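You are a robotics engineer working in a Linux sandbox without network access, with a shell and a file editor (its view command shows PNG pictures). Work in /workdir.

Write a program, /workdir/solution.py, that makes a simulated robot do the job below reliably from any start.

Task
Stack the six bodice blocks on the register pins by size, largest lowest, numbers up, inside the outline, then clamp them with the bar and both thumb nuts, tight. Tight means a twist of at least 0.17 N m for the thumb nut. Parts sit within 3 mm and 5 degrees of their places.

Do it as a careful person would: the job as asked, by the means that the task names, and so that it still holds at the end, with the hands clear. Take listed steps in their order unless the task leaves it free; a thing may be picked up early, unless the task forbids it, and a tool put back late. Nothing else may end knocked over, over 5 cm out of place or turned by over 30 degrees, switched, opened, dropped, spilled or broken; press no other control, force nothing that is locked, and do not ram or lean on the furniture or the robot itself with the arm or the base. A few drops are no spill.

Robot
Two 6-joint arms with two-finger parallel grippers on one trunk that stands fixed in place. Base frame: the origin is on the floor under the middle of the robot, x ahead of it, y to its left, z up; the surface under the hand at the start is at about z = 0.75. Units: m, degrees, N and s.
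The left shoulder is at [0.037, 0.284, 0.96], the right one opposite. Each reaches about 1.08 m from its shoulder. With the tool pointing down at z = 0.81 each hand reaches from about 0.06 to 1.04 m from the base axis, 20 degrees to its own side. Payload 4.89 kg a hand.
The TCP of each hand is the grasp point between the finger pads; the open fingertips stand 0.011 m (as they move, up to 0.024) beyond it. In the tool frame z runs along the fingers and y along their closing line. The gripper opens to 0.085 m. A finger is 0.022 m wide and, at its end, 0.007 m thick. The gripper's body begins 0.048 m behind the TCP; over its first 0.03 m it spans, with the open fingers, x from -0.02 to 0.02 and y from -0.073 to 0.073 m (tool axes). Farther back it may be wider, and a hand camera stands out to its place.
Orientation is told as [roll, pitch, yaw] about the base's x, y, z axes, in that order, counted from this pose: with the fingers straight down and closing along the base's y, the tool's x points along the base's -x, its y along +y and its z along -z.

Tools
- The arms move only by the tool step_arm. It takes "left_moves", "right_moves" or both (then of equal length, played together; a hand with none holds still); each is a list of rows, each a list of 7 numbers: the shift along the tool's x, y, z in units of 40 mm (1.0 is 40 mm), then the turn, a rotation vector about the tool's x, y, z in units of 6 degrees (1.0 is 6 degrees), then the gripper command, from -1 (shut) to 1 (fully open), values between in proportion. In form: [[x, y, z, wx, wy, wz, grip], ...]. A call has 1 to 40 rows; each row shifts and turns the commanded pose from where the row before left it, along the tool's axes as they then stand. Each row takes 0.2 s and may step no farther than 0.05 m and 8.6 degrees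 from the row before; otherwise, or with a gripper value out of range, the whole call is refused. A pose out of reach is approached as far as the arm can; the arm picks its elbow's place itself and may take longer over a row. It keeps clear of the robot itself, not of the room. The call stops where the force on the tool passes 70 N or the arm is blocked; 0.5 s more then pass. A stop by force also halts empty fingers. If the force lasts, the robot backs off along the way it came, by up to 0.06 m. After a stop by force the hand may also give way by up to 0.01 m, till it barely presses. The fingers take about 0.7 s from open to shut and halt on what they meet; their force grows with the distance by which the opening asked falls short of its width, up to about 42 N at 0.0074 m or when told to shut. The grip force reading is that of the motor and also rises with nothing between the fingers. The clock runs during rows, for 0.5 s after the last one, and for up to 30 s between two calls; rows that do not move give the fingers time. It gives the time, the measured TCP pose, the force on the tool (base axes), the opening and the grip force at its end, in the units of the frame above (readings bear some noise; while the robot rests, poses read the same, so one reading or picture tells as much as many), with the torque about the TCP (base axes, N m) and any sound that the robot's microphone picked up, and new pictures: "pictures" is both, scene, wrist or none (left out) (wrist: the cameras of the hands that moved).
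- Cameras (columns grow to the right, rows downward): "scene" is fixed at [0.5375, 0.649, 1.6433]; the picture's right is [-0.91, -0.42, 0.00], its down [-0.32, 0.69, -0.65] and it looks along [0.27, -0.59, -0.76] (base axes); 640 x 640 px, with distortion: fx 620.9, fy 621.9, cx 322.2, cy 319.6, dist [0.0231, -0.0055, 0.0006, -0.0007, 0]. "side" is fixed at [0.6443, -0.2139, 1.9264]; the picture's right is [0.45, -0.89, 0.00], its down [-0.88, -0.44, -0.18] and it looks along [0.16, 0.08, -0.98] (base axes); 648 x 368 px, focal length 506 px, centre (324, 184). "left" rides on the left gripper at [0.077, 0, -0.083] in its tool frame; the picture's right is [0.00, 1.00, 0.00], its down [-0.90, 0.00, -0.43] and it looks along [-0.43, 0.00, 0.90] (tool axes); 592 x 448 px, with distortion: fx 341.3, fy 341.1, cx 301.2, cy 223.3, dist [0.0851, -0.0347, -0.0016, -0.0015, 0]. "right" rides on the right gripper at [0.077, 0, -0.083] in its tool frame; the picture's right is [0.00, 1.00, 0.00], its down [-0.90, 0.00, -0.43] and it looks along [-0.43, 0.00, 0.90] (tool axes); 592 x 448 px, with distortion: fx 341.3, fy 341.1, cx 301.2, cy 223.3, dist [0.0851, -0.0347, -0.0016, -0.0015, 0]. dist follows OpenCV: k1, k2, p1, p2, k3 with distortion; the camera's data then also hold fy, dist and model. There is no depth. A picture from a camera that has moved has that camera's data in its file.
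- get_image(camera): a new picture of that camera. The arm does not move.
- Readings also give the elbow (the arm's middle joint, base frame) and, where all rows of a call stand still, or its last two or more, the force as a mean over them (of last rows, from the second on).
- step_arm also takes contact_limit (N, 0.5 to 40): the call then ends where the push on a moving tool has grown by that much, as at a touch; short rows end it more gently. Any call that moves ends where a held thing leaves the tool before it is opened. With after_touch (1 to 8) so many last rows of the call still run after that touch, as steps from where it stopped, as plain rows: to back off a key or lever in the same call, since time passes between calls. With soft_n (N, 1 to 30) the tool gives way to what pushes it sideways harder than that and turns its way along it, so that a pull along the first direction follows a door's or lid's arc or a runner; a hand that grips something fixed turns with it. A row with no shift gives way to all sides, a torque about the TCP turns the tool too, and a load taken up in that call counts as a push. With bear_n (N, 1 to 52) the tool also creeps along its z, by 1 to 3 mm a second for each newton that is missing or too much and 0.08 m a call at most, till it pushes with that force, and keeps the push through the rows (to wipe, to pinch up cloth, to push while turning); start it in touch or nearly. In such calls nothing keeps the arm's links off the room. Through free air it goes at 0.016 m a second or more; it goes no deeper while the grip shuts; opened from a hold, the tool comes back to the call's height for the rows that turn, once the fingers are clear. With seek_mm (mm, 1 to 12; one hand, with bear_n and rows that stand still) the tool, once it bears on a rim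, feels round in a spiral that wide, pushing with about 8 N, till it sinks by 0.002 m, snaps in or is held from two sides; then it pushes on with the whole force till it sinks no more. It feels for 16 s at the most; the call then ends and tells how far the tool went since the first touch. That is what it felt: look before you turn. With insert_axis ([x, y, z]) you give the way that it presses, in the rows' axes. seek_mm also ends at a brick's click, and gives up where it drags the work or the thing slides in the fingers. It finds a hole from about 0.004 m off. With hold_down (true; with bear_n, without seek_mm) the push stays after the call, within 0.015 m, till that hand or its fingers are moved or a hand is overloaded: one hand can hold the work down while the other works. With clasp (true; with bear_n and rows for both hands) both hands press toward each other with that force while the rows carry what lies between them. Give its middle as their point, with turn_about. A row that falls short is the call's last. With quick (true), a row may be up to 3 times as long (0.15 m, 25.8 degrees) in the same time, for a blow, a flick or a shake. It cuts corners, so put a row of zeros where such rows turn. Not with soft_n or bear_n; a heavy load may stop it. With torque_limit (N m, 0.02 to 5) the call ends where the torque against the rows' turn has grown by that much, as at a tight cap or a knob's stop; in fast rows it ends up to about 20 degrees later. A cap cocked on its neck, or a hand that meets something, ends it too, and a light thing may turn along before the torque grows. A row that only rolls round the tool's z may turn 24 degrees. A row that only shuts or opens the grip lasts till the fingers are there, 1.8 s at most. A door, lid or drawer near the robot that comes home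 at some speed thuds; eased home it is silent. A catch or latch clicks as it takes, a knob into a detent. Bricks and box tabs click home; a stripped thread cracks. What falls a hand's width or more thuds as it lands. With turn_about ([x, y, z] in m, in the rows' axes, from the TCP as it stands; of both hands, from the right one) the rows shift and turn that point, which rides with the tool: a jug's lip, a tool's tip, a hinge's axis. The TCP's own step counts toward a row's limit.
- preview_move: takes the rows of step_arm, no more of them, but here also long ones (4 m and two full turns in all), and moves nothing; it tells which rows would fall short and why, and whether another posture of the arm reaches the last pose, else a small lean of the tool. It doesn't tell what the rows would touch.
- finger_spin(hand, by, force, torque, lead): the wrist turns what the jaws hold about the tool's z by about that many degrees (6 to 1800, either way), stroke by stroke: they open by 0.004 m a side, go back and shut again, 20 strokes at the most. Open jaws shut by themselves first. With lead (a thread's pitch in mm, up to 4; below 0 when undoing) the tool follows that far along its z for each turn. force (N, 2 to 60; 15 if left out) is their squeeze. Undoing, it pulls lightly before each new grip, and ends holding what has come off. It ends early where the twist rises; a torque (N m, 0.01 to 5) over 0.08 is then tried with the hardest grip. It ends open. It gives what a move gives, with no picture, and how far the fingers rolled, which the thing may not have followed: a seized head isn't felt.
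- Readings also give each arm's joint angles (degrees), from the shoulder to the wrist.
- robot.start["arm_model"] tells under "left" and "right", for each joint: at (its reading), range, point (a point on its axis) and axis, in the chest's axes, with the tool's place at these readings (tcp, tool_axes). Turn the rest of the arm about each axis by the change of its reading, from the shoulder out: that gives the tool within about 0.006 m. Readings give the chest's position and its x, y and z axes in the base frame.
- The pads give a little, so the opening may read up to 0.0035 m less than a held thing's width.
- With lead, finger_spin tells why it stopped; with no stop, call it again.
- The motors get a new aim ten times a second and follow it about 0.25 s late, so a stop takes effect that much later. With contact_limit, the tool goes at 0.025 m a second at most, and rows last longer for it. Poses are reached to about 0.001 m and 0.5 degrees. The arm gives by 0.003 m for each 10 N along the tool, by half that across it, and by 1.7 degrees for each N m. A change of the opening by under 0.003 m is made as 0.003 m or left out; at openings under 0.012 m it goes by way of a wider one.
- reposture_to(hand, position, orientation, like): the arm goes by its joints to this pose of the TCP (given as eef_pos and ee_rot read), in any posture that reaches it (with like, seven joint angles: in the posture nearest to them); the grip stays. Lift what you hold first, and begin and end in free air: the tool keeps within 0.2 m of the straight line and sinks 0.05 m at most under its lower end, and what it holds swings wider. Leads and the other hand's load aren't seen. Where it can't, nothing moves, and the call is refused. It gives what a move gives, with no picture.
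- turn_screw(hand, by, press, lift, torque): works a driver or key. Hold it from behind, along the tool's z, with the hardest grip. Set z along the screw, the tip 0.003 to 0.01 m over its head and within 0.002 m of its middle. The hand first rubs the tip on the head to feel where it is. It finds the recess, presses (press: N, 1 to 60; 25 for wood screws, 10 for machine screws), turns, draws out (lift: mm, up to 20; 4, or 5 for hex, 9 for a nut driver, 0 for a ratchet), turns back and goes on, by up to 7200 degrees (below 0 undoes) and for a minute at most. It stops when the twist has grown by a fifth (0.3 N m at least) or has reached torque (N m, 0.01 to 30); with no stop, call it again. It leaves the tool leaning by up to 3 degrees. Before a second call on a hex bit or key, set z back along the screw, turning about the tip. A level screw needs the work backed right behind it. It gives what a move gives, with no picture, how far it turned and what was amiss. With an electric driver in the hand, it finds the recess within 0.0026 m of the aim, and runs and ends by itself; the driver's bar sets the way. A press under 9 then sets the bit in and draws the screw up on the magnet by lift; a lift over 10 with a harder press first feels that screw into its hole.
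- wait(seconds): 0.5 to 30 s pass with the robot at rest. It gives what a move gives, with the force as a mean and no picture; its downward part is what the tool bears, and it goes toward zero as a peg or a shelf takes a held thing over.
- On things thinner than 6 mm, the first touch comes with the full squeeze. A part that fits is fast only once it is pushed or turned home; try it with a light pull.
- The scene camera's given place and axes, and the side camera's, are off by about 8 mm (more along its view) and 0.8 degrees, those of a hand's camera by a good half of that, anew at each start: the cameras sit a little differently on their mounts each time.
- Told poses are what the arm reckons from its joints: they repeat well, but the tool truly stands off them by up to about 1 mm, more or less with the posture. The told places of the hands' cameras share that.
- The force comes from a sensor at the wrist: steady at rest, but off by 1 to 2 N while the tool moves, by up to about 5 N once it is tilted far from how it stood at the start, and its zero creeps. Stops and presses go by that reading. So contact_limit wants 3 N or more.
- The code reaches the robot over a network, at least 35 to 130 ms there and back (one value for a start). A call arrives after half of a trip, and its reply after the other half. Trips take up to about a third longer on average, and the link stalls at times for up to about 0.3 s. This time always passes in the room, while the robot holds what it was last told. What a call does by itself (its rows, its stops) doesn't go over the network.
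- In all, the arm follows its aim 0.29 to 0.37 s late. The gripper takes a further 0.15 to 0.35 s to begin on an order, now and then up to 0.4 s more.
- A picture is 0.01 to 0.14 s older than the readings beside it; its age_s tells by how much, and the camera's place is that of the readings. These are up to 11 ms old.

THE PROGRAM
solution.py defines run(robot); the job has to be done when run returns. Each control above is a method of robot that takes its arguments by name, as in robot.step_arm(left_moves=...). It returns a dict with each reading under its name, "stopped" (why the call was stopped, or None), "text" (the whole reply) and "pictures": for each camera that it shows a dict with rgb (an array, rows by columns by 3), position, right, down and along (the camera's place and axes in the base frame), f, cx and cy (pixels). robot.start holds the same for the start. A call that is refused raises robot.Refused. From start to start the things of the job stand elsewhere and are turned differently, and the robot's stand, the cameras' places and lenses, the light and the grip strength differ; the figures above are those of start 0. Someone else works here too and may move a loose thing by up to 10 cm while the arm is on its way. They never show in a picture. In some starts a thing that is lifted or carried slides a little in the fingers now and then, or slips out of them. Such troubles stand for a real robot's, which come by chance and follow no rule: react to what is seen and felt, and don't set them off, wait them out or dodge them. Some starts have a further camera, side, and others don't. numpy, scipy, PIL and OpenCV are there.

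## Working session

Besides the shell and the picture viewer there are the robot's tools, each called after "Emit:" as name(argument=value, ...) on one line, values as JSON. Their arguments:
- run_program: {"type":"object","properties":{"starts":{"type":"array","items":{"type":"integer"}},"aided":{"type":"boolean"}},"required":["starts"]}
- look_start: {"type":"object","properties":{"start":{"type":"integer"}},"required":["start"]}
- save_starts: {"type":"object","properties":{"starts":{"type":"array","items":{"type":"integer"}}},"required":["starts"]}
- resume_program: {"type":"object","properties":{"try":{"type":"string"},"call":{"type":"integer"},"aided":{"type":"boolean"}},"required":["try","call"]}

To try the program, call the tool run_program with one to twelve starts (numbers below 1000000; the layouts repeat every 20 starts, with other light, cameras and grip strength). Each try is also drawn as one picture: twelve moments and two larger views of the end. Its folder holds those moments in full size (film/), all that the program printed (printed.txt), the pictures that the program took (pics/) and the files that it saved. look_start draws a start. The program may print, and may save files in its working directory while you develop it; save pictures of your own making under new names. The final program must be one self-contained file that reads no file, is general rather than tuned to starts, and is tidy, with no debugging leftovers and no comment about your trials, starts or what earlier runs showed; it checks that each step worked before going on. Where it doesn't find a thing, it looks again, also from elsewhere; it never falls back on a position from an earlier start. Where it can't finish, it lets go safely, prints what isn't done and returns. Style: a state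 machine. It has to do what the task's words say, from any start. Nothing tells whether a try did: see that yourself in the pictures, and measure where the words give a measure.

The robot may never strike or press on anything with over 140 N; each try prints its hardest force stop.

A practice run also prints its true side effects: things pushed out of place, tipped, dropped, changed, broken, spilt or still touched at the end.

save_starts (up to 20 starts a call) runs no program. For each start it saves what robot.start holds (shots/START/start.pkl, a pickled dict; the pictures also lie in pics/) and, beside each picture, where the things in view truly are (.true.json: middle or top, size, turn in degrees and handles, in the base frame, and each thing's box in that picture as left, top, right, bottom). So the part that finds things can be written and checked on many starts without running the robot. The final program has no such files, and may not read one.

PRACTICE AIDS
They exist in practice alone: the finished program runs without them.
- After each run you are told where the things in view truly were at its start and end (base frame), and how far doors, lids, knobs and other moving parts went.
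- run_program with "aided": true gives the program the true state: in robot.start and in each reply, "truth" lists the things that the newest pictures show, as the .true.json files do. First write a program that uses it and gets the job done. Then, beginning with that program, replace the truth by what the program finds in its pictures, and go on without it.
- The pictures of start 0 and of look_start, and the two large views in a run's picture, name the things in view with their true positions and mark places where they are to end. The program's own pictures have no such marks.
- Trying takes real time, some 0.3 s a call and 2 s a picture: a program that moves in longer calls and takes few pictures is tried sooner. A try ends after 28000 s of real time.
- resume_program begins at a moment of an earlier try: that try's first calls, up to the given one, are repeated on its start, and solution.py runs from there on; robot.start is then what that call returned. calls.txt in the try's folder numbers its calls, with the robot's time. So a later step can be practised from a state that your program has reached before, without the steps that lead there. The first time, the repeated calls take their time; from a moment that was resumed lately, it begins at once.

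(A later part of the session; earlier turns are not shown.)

```bash
cd /workdir && ls && ls dev runs && wc -l dev/p*.py && cat build.sh && cat dev/p1_geometry.py
```

```text
__pycache__
build.sh
dev
dev_v1
dev_v2
pics
runs
shots
solution.py
start0
summ.py
v
dev:
ba0.py
base0.py
brief.py
cal0.pkl
crop.py
data.py
debug.py
exp_head.py
geo.py
geo2.py
geo3.py
geo4.py
ik0.py
lib.py
mont.py
mounts.pkl
multi.py
p1_geometry.py
p2_vision.py
p3_arm.py
p4_scene.py
p5_job.py
resume.py
show.py
stress.py
t1.py
t10.py
t11.py
t12.py
t13.py
t14.py
t15.py
t16.py
t17.py
t18.py
t19.py
t2.py
t20.py
t3.py
t4.py
t5.py
t6.py
t7.py
t8.py
t9.py

runs:
002_start0
003_start0
004_start0
005_start0
006_start0
007_start21
007_start23
007_start26
007_start34
007_start35
007_start36
008_start0
009_start0
010_start0
011_start0
012_start0
013_start0
014_start0
015_start0
016_start101
016_start103
016_start106
016_start114
016_start115
016_start119
017_start106
018_start106
019_start101
019_start103
019_start106
019_start114
019_start116
019_start117
019_start118
019_start119
020_start118
021_start101
022_start101
022_start114
022_start116
022_start118
022_start120
022_start122
022_start124
022_start125
022_start127
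022_start128
022_start129
022_start130
023_start130
024_start130
025_start124
025_start130
025_start141
025_start143
025_start146
025_start151
025_start152
025_start153
025_start154
025_start155
025_start157
025_start159
026_start146
027_start200
027_start202
027_start205
027_start214
  397 dev/p1_geometry.py
  334 dev/p2_vision.py
  189 dev/p3_arm.py
  338 dev/p4_scene.py
  427 dev/p5_job.py
 1685 total
#!/bin/sh
cd /workdir; cat dev/p[0-9]_*.py > solution.py
[ "$1" = final ] || cat dev/debug.py >> solution.py
[ "$1" = stress ] && { echo "SEED = ${2:-0}" >> solution.py; cat dev/stress.py >> solution.py; }
python3 -m py_compile solution.py && wc -l solution.py
"""Stacks six graded bodice blocks on the register pins and clamps them with the bar and two nuts.

Everything is found with the hand cameras, which are first calibrated on whatever texture they see.
The work itself is the state machine in Job. Lengths are in metres, angles in degrees, and poses are
4 x 4 matrices in the base frame.
"""
import functools
import itertools
from collections import Counter, namedtuple
from enum import Enum, auto

import cv2
import numpy as np
from scipy.optimize import least_squares
from scipy.spatial.transform import Rotation

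MM = 0.001
UP = np.array([0.0, 0.0, 1.0])
TABLE_Z = 0.75
BOARD_Z = TABLE_Z + 9 * MM


# ---------------------------------------------------------------------------------------------
# Poses
# ---------------------------------------------------------------------------------------------

def pose(position=(0, 0, 0), rpy=(0, 0, 0)):
    T = np.eye(4)
    T[:3, :3] = Rotation.from_euler("xyz", rpy, degrees=True).as_matrix()
    T[:3, 3] = position
    return T


TOOL_DOWN = np.diag([-1.0, 1.0, -1.0, 1.0])


def tool_pose(position, rpy):
    return pose(position, rpy) @ TOOL_DOWN


def inv(T):
    return np.linalg.inv(T)


def apply(T, points):
    return np.asarray(points) @ T[:3, :3].T + T[:3, 3]


def shifted(T, offset):
    moved = T.copy()
    moved[:3, 3] += offset
    return moved


def raised(T, height):
    """T lifted to this height, unless it is higher already."""
    return shifted(T, UP * max(0.0, height - T[2, 3]))


def backed(T, length):
    """The tool pose T drawn back along its fingers."""
    return shifted(T, -length * T[:3, 2])


def nudged(T, change):
    """T shifted by change[:3] and turned about its own origin by the rotation vector change[3:]."""
    moved = shifted(T, change[:3])
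    moved[:3, :3] = Rotation.from_rotvec(change[3:]).as_matrix() @ T[:3, :3]
    return moved


def difference(A, B):
    """The change that nudges B into A."""
    return np.r_[A[:3, 3] - B[:3, 3], Rotation.from_matrix(A[:3, :3] @ B[:3, :3].T).as_rotvec()]


def distance(A, B):
    """How far two poses are apart: (metres, degrees)."""
    change = difference(A, B)
    return np.linalg.norm(change[:3]), np.degrees(np.linalg.norm(change[3:]))


def gap(A, B):
    """The horizontal distance between two poses."""
    return np.linalg.norm(A[:2, 3] - B[:2, 3])


def yaw_of(T):
    return np.degrees(np.arctan2(T[1, 0], T[0, 0]))


def tilt_of(T):
    return np.degrees(np.arccos(np.clip(T[2, 2], -1, 1)))


def levelled(T):
    return pose(T[:3, 3], (0, 0, yaw_of(T)))


def unit(v):
    return v / np.maximum(np.linalg.norm(v, axis=-1, keepdims=True), 1e-12)


def wrap(angle):
    return (angle + 180) % 360 - 180


# ---------------------------------------------------------------------------------------------
# The hand
# ---------------------------------------------------------------------------------------------

FULL_OPENING = 85 * MM
HALF_PAD = 11 * MM
CAMERA_PLACE = np.array([77, 0, -83]) * MM

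# A way to hold a part: how awkward it is, the tool's pose in the part's frame, and the width held.
Grip = namedtuple("Grip", "cost tool width")


def fingertip(opening):
    """How far the fingertips stand beyond the TCP at this opening."""
    return np.interp(opening / MM, [0, 16, 24, 32, 45, 60.5, 70.3, 85.3],
                     [23.7, 24, 23.6, 23.2, 21.5, 18.8, 16, 10.8]) * MM


def finger_hulls(opening):
    """Point clouds in the tool frame whose convex hulls cover the two fingers."""
    half, tip = opening / 2, fingertip(opening)
    sections = [(tip, 0.012, half - 0.001, half + 0.009), (tip - 0.03, 0.014, half - 0.001, half + 0.016),
                (tip - 0.04, 0.02, half - 0.001, half + 0.03), (-0.05, 0.02, min(half, 0.012), 0.07)]
    rings = [[(x, y, z) for x in (-dx, dx) for y in (y0, y1)] for z, dx, y0, y1 in sections]
    return [np.array(a + b) * [1, side, 1] for a, b in zip(rings, rings[1:]) for side in (-1, 1)]


def fingertips(opening):
    """The two polygons of the fingers' ends, in the tool frame."""
    half, tip = opening / 2 / MM, fingertip(opening)
    return [np.c_[rectangle(-11, side * half, 11, side * (half + 7)), np.full(4, tip)] for side in (-1, 1)]


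def hand_points(opening):
    """Points that fill the fingers, the gripper's body and the camera, in the tool frame."""
    half, tip = opening / 2 / MM, fingertip(opening) / MM
    boxes = [(-11, 11, half, half + 7, tip - 15, tip), (-12, 12, half, half + 14, tip - 35, tip - 15),
             (-20, 20, 0, half + 30, -48, tip - 42), (-38, 38, 0, 73, -110, -55), (40, 112, 0, 28, -120, -68)]
    axes = [[np.linspace(a, b, 2 + int((b - a) / 8)) for a, b in zip(box[::2], box[1::2])] for box in boxes]
    points = np.vstack([list(itertools.product(*box)) for box in axes]) * MM
    return np.vstack([points, points * [1, -1, 1]])


def opening_for(width):
    return min(width + 14 * MM, FULL_OPENING)


@functools.lru_cache(maxsize=None)
def hand_room(width):
    """The room that the hand takes as it shuts on, or lets go of, something of this width."""
    return np.vstack([hand_points(opening_for(width)), hand_points(width)])


def lean_of(tools):
    """By what angle tool poses are off pointing straight down."""
    return np.degrees(np.arccos(np.clip(-tools[..., 2, 2], -1, 1)))


# ---------------------------------------------------------------------------------------------
# The parts. Each has its origin on its top face, midway between its holes or pins, with z up.
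# edges(eye) gives the points, tangents and kinds of the edges to be seen from that eye point.
# ---------------------------------------------------------------------------------------------

RIM, CREASE, FOOT, LINE, HOLE, PIN = range(6)
BRIGHTER_INSIDE = np.array([0, 1, -1, 0, -1, 0])
PINS = np.array([[0, -27, 0], [0, 27, 0]]) * MM
PIN_HEIGHT = 54 * MM
PIN_RADIUS = 3 * MM


def trace(corners, z=0.0, spacing=2.5 * MM):
    """Points and tangents along a closed polygon."""
    points, tangents = [], []
    for a, b in zip(corners, np.roll(corners, -1, axis=0)):
        n = max(1, int(np.linalg.norm(b - a) / spacing))
        for share in (np.arange(n) + 1) / (n + 1):
            points.append([*(a + share * (b - a)), z])
            tangents.append([*unit(b - a), 0])
    return np.array(points), np.array(tangents)


def circle(centre, radius, n):
    angle = 2 * np.pi * np.arange(n) / n
    cos, sin = np.cos(angle), np.sin(angle)
    return centre + radius * np.c_[cos, sin, 0 * cos], np.c_[-sin, cos, 0 * cos]


def flanks(centre, radius, heights, eye):
    """The two outline edges of an upright cylinder."""
    to_eye = eye[:2] - centre[:2]
    bearing = np.arctan2(to_eye[1], to_eye[0])
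    half = np.arccos(min(1.0, radius / max(np.linalg.norm(to_eye), 1e-9)))
    points = [centre + [radius * np.cos(a), radius * np.sin(a), z]
              for a in (bearing - half, bearing + half) for z in heights]
    return np.array(points), np.tile(UP, (len(points), 1))


def gather(*groups):
    return (np.vstack([g[0] for g in groups]), np.vstack([g[1] for g in groups]),
            np.concatenate([np.full(len(g[0]), g[2]) for g in groups]))


def rectangle(x0, y0, x1, y1):
    return np.array([[x0, y0], [x1, y0], [x1, y1], [x0, y1]]) * MM


# The room taken by one of the battens that a flat part lies on at first.
Batten = namedtuple("Batten", "outline thickness", defaults=[8 * MM])


class Slab:
    """A flat part with a polygon for its outline and, given their radius, two holes for the pins."""
    sides = [np.eye(4)]     # the frames of the faces that can be told apart, each with its z outward

    def __init__(self, name, outline, thickness, hole_radius=None):
        self.name, self.outline, self.thickness = name, outline, thickness
        self.rim = trace(outline)
        self.holes = [circle(pin, hole_radius, 16) + (HOLE,) for pin in PINS if hole_radius]
        self.middle = np.r_[(outline.min(0) + outline.max(0)) / 2, -thickness / 2]

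    def edges(self, eye):
        if eye[2] < -self.thickness / 2:
            points, tangents, kinds = self.edges(eye * [1, 1, -1] - self.thickness * UP)
            return points * [1, 1, -1] - self.thickness * UP, -tangents, kinds
        points, tangents = self.rim
        sight = eye - points
        wall = np.sum(np.cross(tangents, UP) * sight, axis=1) * self.thickness / np.sum(sight ** 2, axis=1)
        rim, crease, foot = wall < 0.001, wall > 0.008, wall >= 0.001
        return gather((points[rim], tangents[rim], RIM), (points[crease], tangents[crease], CREASE),
                      (points[foot] - UP * self.thickness, tangents[foot], FOOT), *self.holes)

    def pattern(self):
        return gather(trace(self.outline, spacing=5 * MM) + (RIM,), *[(p[::4], t[::4], k) for p, t, k in self.holes])

    def grips(self):
        """Grips across the width. The pads reach 3 mm past the underside, or fall short of that."""
        choices = itertools.product((90, -90), range(-24, 25, 4), range(-21, 22, 7), self.slides, (0, 2, 4, 5, 6))
        for turn, pitch, roll, slide, short in choices:
            deepest, slope = self.thickness + (3 - short) * MM, abs(np.sin(np.radians(pitch)))
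            depth = deepest - HALF_PAD * slope
            surest = depth - min(abs(slide), 6) * MM * slope
            if surest > 2.5 * MM:
                point = self.grip_point + [0, slide * MM, -depth - self.width / 2 * abs(np.sin(np.radians(roll)))]
                tool = backed(tool_pose(point, (roll, pitch, turn)), fingertip(self.width))
                cost = abs(pitch) + 1.5 * abs(roll) + abs(slide) + short + 3 * max(0, 7 - surest / MM) ** 2
                yield from (Grip(cost, side @ tool, self.width) for side in self.sides)


class Block(Slab):
    SHAPE = np.array([[0, 0], [0.45, 0], [0.897, 0.019], [0.997, 0.558], [0.878, 0.583], [0.787, 0.638],
                      [0.748, 0.718], [0.767, 0.82], [0.848, 0.927], [0.398, 0.997], [0.373, 0.929],
                      [0.299, 0.877], [0.165, 0.841], [0, 0.831]])
    usual_z = BOARD_Z + 14 * MM
    battens = [Batten(rectangle(-9, -27, 20, -15)), Batten(rectangle(-9, 25, 20, 37))]
    slides = (0, 6, -6, -14, -22, -30, -38)

    def __init__(self, size, hue):
        self.hue = hue
        grade = (size - 8) / 2
        outline = self.SHAPE * [45 + 3 * grade, 98 + 4 * grade] - [16 + 0.74 * grade, 40.75 + 1.42 * grade]
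        super().__init__(f"block {size}", outline * MM, 6 * MM, 3.45 * MM)
        left, (right, underarm) = self.outline[0, 0], self.outline[3]
        self.width = right - left
        self.grip_point = np.array([(left + right) / 2, underarm, 0])
        self.sides = [np.eye(4), pose((left + right, 0, -self.thickness), (0, 180, 0))]


class Bar(Slab):
    usual_z = BOARD_Z + 16 * MM
    battens = [Batten(rectangle(-5, -26, 5, -12)), Batten(rectangle(-5, 12, 5, 26))]
    slides = (0, 6, -6)

    def __init__(self):
        super().__init__("clamp bar", rectangle(-7.8, -36.8, 7.8, 36.8), 8 * MM, 3.75 * MM)
        self.width = 16 * MM
        self.grip_point = np.zeros(3)

    def grips(self):
        """Also grips by the ends, with which a bar on its side can be turned."""
        yield from super().grips()
        length = 74 * MM
        for turn, pitch, beyond in itertools.product((0, 180), range(-135, 136, 15), (6, 3, 0, -3)):
            tool = backed(tool_pose(self.middle, (0, pitch, turn)), fingertip(length) - beyond * MM)
            yield Grip(40 + abs(pitch) / 3 - 3 * beyond, tool, length)


class Plate:
    """The register plate with its drawn outline and its two pins."""
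    name = "register plate"
    sides = [np.eye(4)]
    thickness = 16 * MM
    usual_z = TABLE_Z + thickness
    outline = rectangle(-54.8, -71.8, 74.8, 77.8)
    middle = np.r_[outline.mean(0), -thickness / 2]
    DRAWING = np.array([[-21.7, -50.5], [6.7, -50.5], [34.9, -48.1], [41.2, 18.0], [33.4, 21.1], [27.9, 27.8],
                        [25.4, 37.4], [26.6, 49.4], [31.7, 63.3], [3.5, 71.7], [1.7, 63.2], [-2.7, 57.1],
                        [-10.9, 52.8], [-21.7, 51.5]]) * MM

    def __init__(self, loaded=False, top_pins=(0, 1)):
        self.loaded, self.top_pins = loaded, top_pins
        self.rim = trace(self.outline, -1.2 * MM, 5 * MM)
        self.drawing = trace(self.DRAWING)

    def edges(self, eye):
        def facing(points, tangents):
            return np.sum(np.cross(tangents, UP) * (eye - points), axis=1) / eye[2]

        far = facing(*self.rim) < 0
        bare = facing(*self.drawing) > (-0.1 if self.loaded else -np.inf)
        pins = [flanks(PINS[i], PIN_RADIUS, np.arange(45, 53) * MM, eye) + (PIN,) for i in self.top_pins]
        return gather((self.rim[0][far], self.rim[1][far], RIM),
                      (self.drawing[0][bare], self.drawing[1][bare], LINE), *pins)

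    def pattern(self):
        return gather(trace(self.outline, spacing=12 * MM) + (RIM,), trace(self.DRAWING, spacing=7 * MM) + (LINE,))


class Nut:
    """A thumb nut: a knurled head on a narrower collar."""
    thickness, head, radius, collar, bore = np.array([14, 9.5, 11.45, 7, 3]) * MM
    width, pitch, entry = np.array([24, 1, 4]) * MM
    usual_z = BOARD_Z + 5 * MM
    middle = np.array([0, 0, -head / 2])
    outline = circle(0, radius, 12)[0][:, :2]

    def __init__(self, name, pin):
        self.name, self.pin = name, pin

    def grips(self):
        """Grips on the head from all sides. One that shows the camera only its face hides how it leans."""
        head = np.linspace(0, -self.head, 10)[:, None] * UP
        turns = [pose(rpy=(0, 0, turn)) for turn in range(0, 360, 15)]
        for pitch, aside, beyond in itertools.product(np.arange(-180, 180, 7.5), (0, -4, 4, -8, 8), (6, 4.5, 3, 1.5)):
            tool = tool_pose(self.middle, (0, pitch, 0)) @ pose((aside * MM, 0, beyond * MM - fingertip(self.width)))
            x, _, z = apply(inv(tool), head).T
            missed = np.sum((abs(x) > HALF_PAD - 1.5 * MM) | (z > fingertip(self.width) - 0.5 * MM))
            slant = np.degrees(np.arccos(abs(unit(apply(tool, CAMERA_PLACE))[2])))
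            cost = min(abs(pitch), 50) ** 2 / 60 + 2 * missed + abs(aside) + beyond / 2 + 2 * max(0, 28 - slant)
            if missed <= 5:
                yield from (Grip(cost, turn @ tool, self.width) for turn in turns)

    def inside(self, points, margin=0.3 * MM):
        r, z = np.linalg.norm(points[..., :2], axis=-1), points[..., 2]
        return (z < -margin) & (((z > margin - self.head) & (r < self.radius - margin))
                                | ((z > margin - self.thickness) & (r < self.collar - margin)))

    def edges(self, eye):
        axis = np.zeros(3)
        bore, around = circle(axis, self.bore, 14)
        points, tangents, kinds = gather(
            circle(axis, self.radius, 36) + (RIM,),
            circle(-UP * self.head, self.radius, 36) + (RIM,),
            circle(-UP * self.thickness, self.collar, 20) + (RIM,),
            (bore, around, HOLE),
            (bore - UP * self.thickness, -around, HOLE),
            flanks(axis, self.radius, np.array([-2, -4, -6, -8]) * MM, eye) + (RIM,),
            flanks(axis, self.collar, np.array([-11.3, -12.7]) * MM, eye) + (RIM,))
        steps = np.array([1, 2, 3, 5, 7, 10, 14, 18, 22])[:, None, None] * MM
        seen = ~self.inside(points + steps * unit(eye - points)).any(axis=0)
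        if np.hypot(*eye[:2]) < 0.25 * abs(eye[2]):
            seen &= tangents[:, 2] == 0
        return points[seen], tangents[seen], kinds[seen]


BLOCKS = [Block(size, hue) for size, hue in ((18, 147), (16, 280), (14, 31), (12, 58), (10, 93), (8, None))]
BAR, PLATE = Bar(), Plate()
BOARD = Slab("parts board", rectangle(-140, -105, 140, 105), BOARD_Z - TABLE_Z)
LAYERS = BLOCKS + [BAR]
NUTS = [Nut("first thumb nut", 0), Nut("second thumb nut", 1)]
NUT = NUTS[0]


def seat_height(part):
    """How high the top of a layer lies above the plate when it is in its place."""
    return sum(layer.thickness for layer in LAYERS[:LAYERS.index(part) + 1])


def centre(part, T):
    return apply(T, part.middle)


def corners(part, T):
    """The top and the bottom ring of a part's outline."""
    return [apply(T, np.c_[part.outline, np.full(len(part.outline), z)]) for z in (0, -part.thickness)]


def faces(part, T):
    """The polygons of a part's top and walls, which together cover it from any side."""
    top, bottom = corners(part, T)
    return [top, *np.stack([top, np.roll(top, 1, axis=0), np.roll(bottom, 1, axis=0), bottom], axis=1)]
```

```bash
cd /workdir && cat dev/p2_vision.py
```

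```text
# ---------------------------------------------------------------------------------------------
# Seeing
# ---------------------------------------------------------------------------------------------

class View:
    """One picture of a hand camera, with the pose of the tool when it was taken."""

    def __init__(self, picture, tool, opening, mount):
        self.rgb = np.ascontiguousarray(picture["rgb"])
        smooth = cv2.GaussianBlur(self.rgb.astype(np.float32), (0, 0), 0.7)
        red, green, blue = cv2.split(smooth)
        self.brass = np.clip(((green - blue) / (red + 15) - 0.28) / 0.16, 0, 1)
        self.lab = np.dstack([cv2.cvtColor(smooth / 255, cv2.COLOR_RGB2Lab), 15 * self.brass])
        self.focal = np.array([picture["f"], picture.get("fy", picture["f"])])
        self.centre = np.array([picture["cx"], picture["cy"]])
        self.dist = np.array(picture.get("dist", np.zeros(5)), float)
        self.tool, self.opening, self.carried = tool, opening, ()
        self.set_mount(mount)

    def set_mount(self, mount):
        self.camera = self.tool @ mount
        self.eye = self.camera[:3, 3]
        self.clear = np.ones(self.rgb.shape[:2], np.uint8)
        for hull in finger_hulls(self.opening):
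            pixels = self.project(apply(self.tool, hull)).astype(np.int32)
            cv2.fillConvexPoly(self.clear, cv2.convexHull(pixels), 0)

    def cover(self, carried):
        """Tells which (part, pose) pairs the hand carried in front of the camera."""
        self.carried = carried

    def project(self, points):
        local = (points - self.eye) @ self.camera[:3, :3]
        depth = np.maximum(local[..., 2], 1e-3)
        x, y = local[..., 0] / depth, local[..., 1] / depth
        k1, k2, p1, p2, k3 = self.dist
        r2 = np.minimum(x * x + y * y, 1.6)
        gain = 1 + r2 * (k1 + r2 * (k2 + r2 * k3))
        x, y = np.clip(x, -9, 9), np.clip(y, -9, 9)
        return np.stack([x * gain + 2 * p1 * x * y + p2 * (r2 + 2 * x * x),
                         y * gain + 2 * p2 * x * y + p1 * (r2 + 2 * y * y)], axis=-1) * self.focal + self.centre

    def rays(self, pixels):
        """Directions of pixels in the camera's own frame."""
        flat = (np.asarray(pixels, float).reshape(-1, 1, 2) - self.centre) / self.focal
        flat = cv2.undistortPoints(flat, np.eye(3), self.dist).reshape(-1, 2)
        return np.c_[flat, np.ones(len(flat))]

    def on_plane(self, pixels, z):
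        rays = self.rays(pixels) @ self.camera[:3, :3].T
        return self.eye + rays * ((z - self.eye[2]) / np.minimum(rays[:, 2], -0.05))[:, None]

    def sample(self, image, pixels, mode=cv2.INTER_LINEAR):
        """The image's values at a two-dimensional array of pixels; 0 outside it."""
        return cv2.remap(image, pixels.astype(np.float32), None, mode)

    def uncovered(self, things=(), margin=5):
        """The mask of pixels hidden neither by the fingers nor by these (part, pose) pairs."""
        mask = self.clear.copy()
        for part, T in [*things, *self.carried]:
            for face in faces(part, T):
                cv2.fillPoly(mask, [np.rint(self.project(face)).astype(np.int32)], 0)
        return cv2.erode(mask, np.ones((margin, margin)), borderValue=0)

    def shows(self, points, things=()):
        return self.sample(self.uncovered(things), self.project(points)[None], cv2.INTER_NEAREST)[0] > 0


def told_mount(picture, tool):
    camera = np.eye(4)
    axes = np.array([picture["right"], picture["down"], picture["along"]], float).T
    camera[:3, :3] = Rotation.from_matrix(axes).as_matrix()
    camera[:3, 3] = picture["position"]
    return inv(tool) @ camera


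def calibrate(views, mount):
    """The camera's true place on the tool: the one at which rays to like features meet. None if unsure."""
    sift = cv2.SIFT_create(nfeatures=900, contrastThreshold=0.015)
    features = []
    for view in views:
        keys, codes = sift.detectAndCompute(cv2.cvtColor(view.rgb, cv2.COLOR_RGB2GRAY), view.uncovered(margin=41))
        if len(keys) > 1:
            # SIFT counts its pixels a quarter off.
            features.append((view, view.rays(np.array([k.pt for k in keys]) - 0.25), codes))
    tools, rays = [], []
    for (view_a, rays_a, codes_a), (view_b, rays_b, codes_b) in itertools.combinations(features, 2):
        if np.linalg.norm(view_a.eye - view_b.eye) > 0.04:
            matches = [m for m, rival in cv2.BFMatcher().knnMatch(codes_a, codes_b, k=2)
                       if m.distance < 0.7 * rival.distance]
            for m in sorted(matches, key=lambda m: m.distance)[:120]:
                tools.append([view_a.tool, view_b.tool])
                rays.append([rays_a[m.queryIdx], rays_b[m.trainIdx]])
    if len(rays) < 150:
        return None
    tools, rays = np.array(tools), np.array(rays)

    def meetings(change):
        """By what angle each pair of rays misses, and how high it meets."""
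        cameras = tools @ nudged(mount, change)
        a, b = np.einsum("nkij,nkj->kni", cameras[..., :3, :3], rays)
        base, normal = cameras[:, 1, :3, 3] - cameras[:, 0, :3, 3], np.cross(a, b)
        depths = [np.sum(np.cross(base, ray) * normal, axis=1) / np.sum(normal ** 2, axis=1) for ray in (b, a)]
        return np.sum(base * unit(normal), axis=1) / np.hypot(*depths), cameras[:, 0, 2, 3] + depths[0] * a[:, 2]

    change = np.zeros(6)
    miss, height = meetings(change)
    good = (abs(miss) < 0.1) & (abs(height - TABLE_Z - 0.02) < 0.07)
    for scale in (0.01, 0.003, 0.001):
        change = least_squares(lambda c: meetings(c)[0][good], change, loss="cauchy", f_scale=scale, x_scale=MM).x
    agreed = np.sum(good & (abs(meetings(change)[0]) < 0.002))
    if agreed < max(120, 0.4 * good.sum()) or np.linalg.norm(change[:3]) > 0.03:
        return None
    return nudged(mount, change)


def find_edges(view, mask, part, T, reach):
    """Looks across each of the part's visible edges, up to reach pixels, for an edge in the picture.

    Gives the model points, the edges' normals in the picture, the pixels found, their contrast, the
    kinds of the edges, and the share of the part that is in sight."""
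    local, tangents, kinds = part.edges(apply(inv(T), view.eye))
    pixels = view.project(apply(T, local))
    along = unit(view.project(apply(T, local + 0.2 * MM * tangents)) - pixels)
    seen = view.sample(mask, pixels[None], cv2.INTER_NEAREST)[0] > 0
    if not seen.any():
        return None
    local, pixels, along, kinds = local[seen], pixels[seen], along[seen], kinds[seen]
    normals = along[:, ::-1] * [1, -1]
    offsets = np.arange(-reach - 2.5, reach + 2.6, 0.5)
    line = pixels[:, None] + offsets[:, None] * normals[:, None]
    profile = sum(view.sample(view.lab, line + side * along[:, None]) for side in (-1, 0, 1)) / 3
    step = profile[:, 6:-2] - profile[:, 2:-6]
    step = np.linalg.norm(step, axis=2) * np.where(step[..., 0] * BRIGHTER_INSIDE[kinds, None] < -2, 0.1, 1)
    ridge = profile[:, 4:-4, 0] - (profile[:, 8:, 0] + profile[:, :-8, 0]) / 2
    response = np.where((kinds == LINE)[:, None], ridge, step)
    before, here, after = response[:, :-2], response[:, 1:-1], response[:, 2:]
    offsets = offsets[5:-5]
    peaks = np.where((here >= before) & (here > after), np.maximum(here, 0), 0)
    best = np.argmax(np.sqrt(peaks) * np.exp(-0.5 * (offsets / reach) ** 2), axis=1)
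    rows = np.arange(len(best))
    a, b, c = before[rows, best], here[rows, best], after[rows, best]
    offset = offsets[best] + 0.25 * np.clip((c - a) / np.maximum(2 * b - a - c, 1e-6), -1, 1)
    return local, normals, pixels + offset[:, None] * normals, peaks[rows, best], kinds, seen.mean()


class Fit:
    """A part's pose, and how far the pictures bear it out: all its edges (support), those of its holes
    or pins, and its edges in the picture that agrees least (worst). All run from 0 to 1."""

    def __init__(self, part, T, support=0.0, holes=0.0, worst=0.0, in_sight=0.0):
        self.part, self.pose = part, T
        self.support, self.holes, self.worst, self.in_sight = support, holes, worst, in_sight
        self.score = 0.7 * support + 0.3 * holes
        self.sure = support > 0.55 and worst > 0.4


def fit(part, T, views, slack=(5, 5, 3), reach=8, hidden=(), polish=True):
    """Fits the part's pose to the edges in the views, starting from T.

    slack tells how uncertain T is: (sideways in mm, in height in mm, in tilt in degrees)."""
    start = T
    sigma = np.r_[np.array([slack[0], slack[0], slack[1]]) * MM, np.radians([slack[2], slack[2], 10])]
    masks = [view.uncovered(hidden) for view in views]

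    def measure(reach):
        found = [(view, find_edges(view, mask, part, T, reach)) for view, mask in zip(views, masks)]
        return [(view, edges) for view, edges in found if edges]

    def misses(T):
        return np.concatenate([np.sum((view.project(apply(T, e[0])) - e[2]) * e[1], axis=1) for view, e in found])

    for reach in [r for r in (16, 12, 8, 5, 3) if r <= reach] + [2, 2] * polish:
        found = measure(reach)
        if not found:
            return Fit(part, start)
        trust = np.clip(np.concatenate([e[3] for _, e in found]) / 8, 0, 1)
        slope = np.array([misses(nudged(T, 1e-5 * axis)) - misses(T) for axis in np.eye(6)]).T / 1e-5
        for width in (0.6 * reach, 0.35 * reach, 0.2 * reach):
            miss = misses(T)
            weight = trust / (1 + (miss / width) ** 2) ** 2 / max(1.0, width) ** 2
            normal = slope.T @ (slope * weight[:, None]) + np.diag(sigma ** -2)
            T = nudged(T, -np.linalg.solve(normal, slope.T @ (weight * miss) + difference(T, start) / sigma ** 2))
    found = measure(2)
    if not found:
        return Fit(part, start)
    contrast, kinds = (np.concatenate([e[i] for _, e in found]) for i in (3, 4))
    borne = np.clip(contrast / 2 - 1, 0, 1) * np.exp(-0.5 * (misses(T) / 0.8) ** 2)
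    holes = borne[kinds >= HOLE].sum() / max(8, np.sum(kinds >= HOLE))
    by_view = np.split(borne, np.cumsum([len(e[0]) for _, e in found]))
    worst = min((share.mean() for share in by_view if len(share) >= 15), default=0.0)
    return Fit(part, T, borne.mean(), holes, worst, max(e[5] for _, e in found))


def best_fit(part, starts, views, slack=(5, 5, 5), reach=8, hidden=()):
    """The fit from the first of these poses, unless one from another is plainly better."""
    def merit(found):
        return found.score - 0.003 * tilt_of(inv(starts[0]) @ found.pose) ** 0.9

    first = fit(part, starts[0], views, slack, reach, hidden)
    if first.score > 0.78 or len(starts) == 1:
        return first
    best = max((fit(part, T, views, slack, reach, hidden) for T in starts[1:]), key=merit)
    return best if merit(best) > merit(first) + 0.03 else first


def guesses(part, side, view, count, hidden=(), near=None):
    """Level poses with this side up at which the part's outline best matches the picture's edge directions."""
    z, (height, width) = part.usual_z, view.clear.shape
    ground = view.on_plane([(0, 0), (width, 0), (0, height), (width, height)], z)[:, :2]
    middle, half = (view.eye[:2], 0.36) if near is None else (near[:2], 0.2)
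    low, high = np.maximum(ground.min(0), middle - half), np.minimum(ground.max(0), middle + half)
    if np.any(high - low < 0.05):
        return []
    grid = np.stack(np.meshgrid(*map(np.arange, low, high, (MM, MM))), axis=-1)
    pixels = view.project(np.insert(grid, 2, z - 2 * MM, axis=-1))
    lab, clear = view.sample(view.lab, pixels), view.sample(view.uncovered(hidden, 9), pixels, cv2.INTER_NEAREST)
    tensor = np.sum((cv2.Sobel(lab, -1, 1, 0) + 1j * cv2.Sobel(lab, -1, 0, 1)) ** 2, axis=2) / 64
    tensor *= cv2.erode(clear, np.ones((3, 3))) / (abs(tensor) + 12)
    bins, pad = 12, 56
    field = [cv2.GaussianBlur(np.real(tensor * np.exp(-2j * np.pi * k / bins)).astype(np.float32), (0, 0), 1.6)
             for k in range(bins)]
    field = [np.pad(f[::2, ::2], pad) for f in field]
    rows, columns = clear[::2, ::2].shape
    points, tangents, _ = part.pattern()
    points, tangents = apply(side, points), tangents @ side[:3, :3].T
    best, best_yaw = np.zeros((2, rows, columns), np.float32)
    for yaw in range(0, 180 if part is BAR else 360, 5):
        cells = np.rint(apply(pose(rpy=(0, 0, yaw)), points)[:, :2] / (2 * MM)).astype(int) + pad
        normal = np.degrees(np.arctan2(tangents[:, 1], tangents[:, 0])) + yaw + 90
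        score = np.zeros_like(best)
        for (x, y), k in zip(cells, np.rint(normal / 180 * bins).astype(int) % bins):
            score += field[k][y:y + rows, x:x + columns]
        best_yaw[score > best] = yaw
        np.maximum(best, score, out=best)
    found = []
    for _ in range(count):
        y, x = np.unravel_index(np.argmax(best), best.shape)
        if best[y, x] < 0.12 * len(points):
            break
        found.append(pose([*grid[2 * y, 2 * x], z], (0, 0, best_yaw[y, x])) @ side)
        cv2.circle(best, (int(x), int(y)), 6, 0, -1)
    return found


def colour_fits(part, T, view, hidden=()):
    """False where the face plainly has another colour than this part. Glare may bleach any of them."""
    if part not in BLOCKS:
        return True
    points = apply(T, 0.85 * part.rim[0])
    points = points[view.shows(points, hidden)]
    if len(points) < 10:
        return True
    _, a, b, _ = np.median(view.sample(view.lab, view.project(points)[None])[0], axis=0)
    hue = np.degrees(np.arctan2(b, a))
    return bool(np.hypot(a, b) < 22 or (part.hue is not None and abs(wrap(hue - part.hue)) < 20))


def search(parts, views, hidden=(), near=None):
    """Finds flat parts that lie about level. Where several fit one place, the best fit takes it."""
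    def sightings(part, side, view):
        for T in guesses(part, side, view, 3, hidden, near):
            found = fit(part, T, [view], (5, 1 if part is PLATE else 6, 0.5), 5, hidden, polish=False)
            if found.in_sight > 0.5 and found.score > 0.5 and (found.holes > 0.3 or part is PLATE):
                if colour_fits(part, found.pose, view, hidden):
                    yield found

    chosen = {}
    for face in (0, 1):
        missing = [part for part in parts if part not in chosen and face < len(part.sides)]
        fits = [found for part in missing for view in views for found in sightings(part, part.sides[face], view)]
        for found in sorted(fits, key=lambda f: -f.score - 0.3 * f.in_sight):
            place = centre(found.part, found.pose)
            if found.part not in chosen and all(np.linalg.norm(place - centre(*p)) > 0.02 for p in chosen.items()):
                chosen[found.part] = found.pose
    return chosen


def brass_spots(view, hidden=()):
    """Patches of brass that have the size of a nut: (place if it lies on the table, convex outline)."""
    clear = view.uncovered(hidden)
    mask = cv2.morphologyEx((view.brass > 0.6) * clear, cv2.MORPH_OPEN, np.ones((3, 3)))
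    mask = cv2.morphologyEx(mask, cv2.MORPH_CLOSE, np.ones((5, 5)))
    spots = []
    for contour in cv2.findContours(mask, cv2.RETR_EXTERNAL, cv2.CHAIN_APPROX_NONE)[0]:
        hull = cv2.convexHull(contour)
        moments = cv2.moments(hull)
        if moments["m00"] < 80:
            continue
        pixel = np.array([moments["m10"], moments["m01"]]) / moments["m00"]
        place = view.on_plane(pixel, NUT.usual_z)[0]
        across = unit(view.rays(hull[:, 0])) * np.linalg.norm(place - view.eye)
        length = np.linalg.norm(across[:, None] - across, axis=2).max()
        filled = cv2.contourArea(contour) / (np.pi * cv2.minEnclosingCircle(hull)[1] ** 2)
        if 18 * MM < length < 32 * MM and filled > 0.3:
            spots.append((place, hull))
    return spots


def nut_overlap(T, view, hidden=()):
    """How well the outline of a nut at T covers the brass around it in the picture, from 0 to 1."""
    drawn, around = np.zeros((2, *view.clear.shape), np.uint8)
    for radius, depth in ((NUT.radius, NUT.head), (NUT.collar, NUT.thickness)):
        ring = circle(0, radius, 24)[0]
        pixels = view.project(apply(T, np.vstack([ring, ring - depth * UP])))
        cv2.fillConvexPoly(drawn, cv2.convexHull(np.rint(pixels).astype(np.int32)), 1)
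    clear = cv2.dilate(drawn, np.ones((17, 17)), dst=around) & view.uncovered(hidden) > 0
    drawn, brass = drawn[clear] > 0, view.brass[clear] > 0.5
    return np.sum(drawn & brass) / max(np.sum(drawn | brass), 1)


def fit_nut(place, views, hidden=()):
    """The pose of the nut near this place, however it lies, from two or more views. None if there is none."""
    sightings = []
    for view in views:
        spots = [spot for spot, _ in brass_spots(view, hidden) if np.linalg.norm((spot - place)[:2]) < 0.02]
        if spots:
            sightings.append((view.eye, unit(min(spots, key=lambda s: np.linalg.norm(s - place)) - view.eye)))
    if not sightings:
        return None
    across = [np.eye(3) - np.outer(ray, ray) for _, ray in sightings]
    middle = np.linalg.solve(sum(across) + 0.01 * np.outer(UP, UP),
                             sum(a @ eye for a, (eye, _) in zip(across, sightings)) + 0.01 * NUT.usual_z * UP)
    leans = [(0, 0), (180, 0)] + list(itertools.product((25, 50, 75, 100, 130), range(0, 360, 30)))
    fits = [fit(NUT, pose(middle, (0, tilt, bearing)) @ pose(-NUT.middle), views, (4, 4, 20), 5, hidden, False)
            for tilt, bearing in leans]
    fits = [fit(NUT, f.pose, views, (4, 4, 20), 3, hidden) for f in sorted(fits, key=lambda f: -f.score)[:8]]

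    def merit(found):
        lies_flat = abs(found.pose[2, 2]) > 0.98
        return found.score + np.mean([nut_overlap(found.pose, view, hidden) for view in views]) + 0.06 * lies_flat

    return max(fits, key=merit)
```

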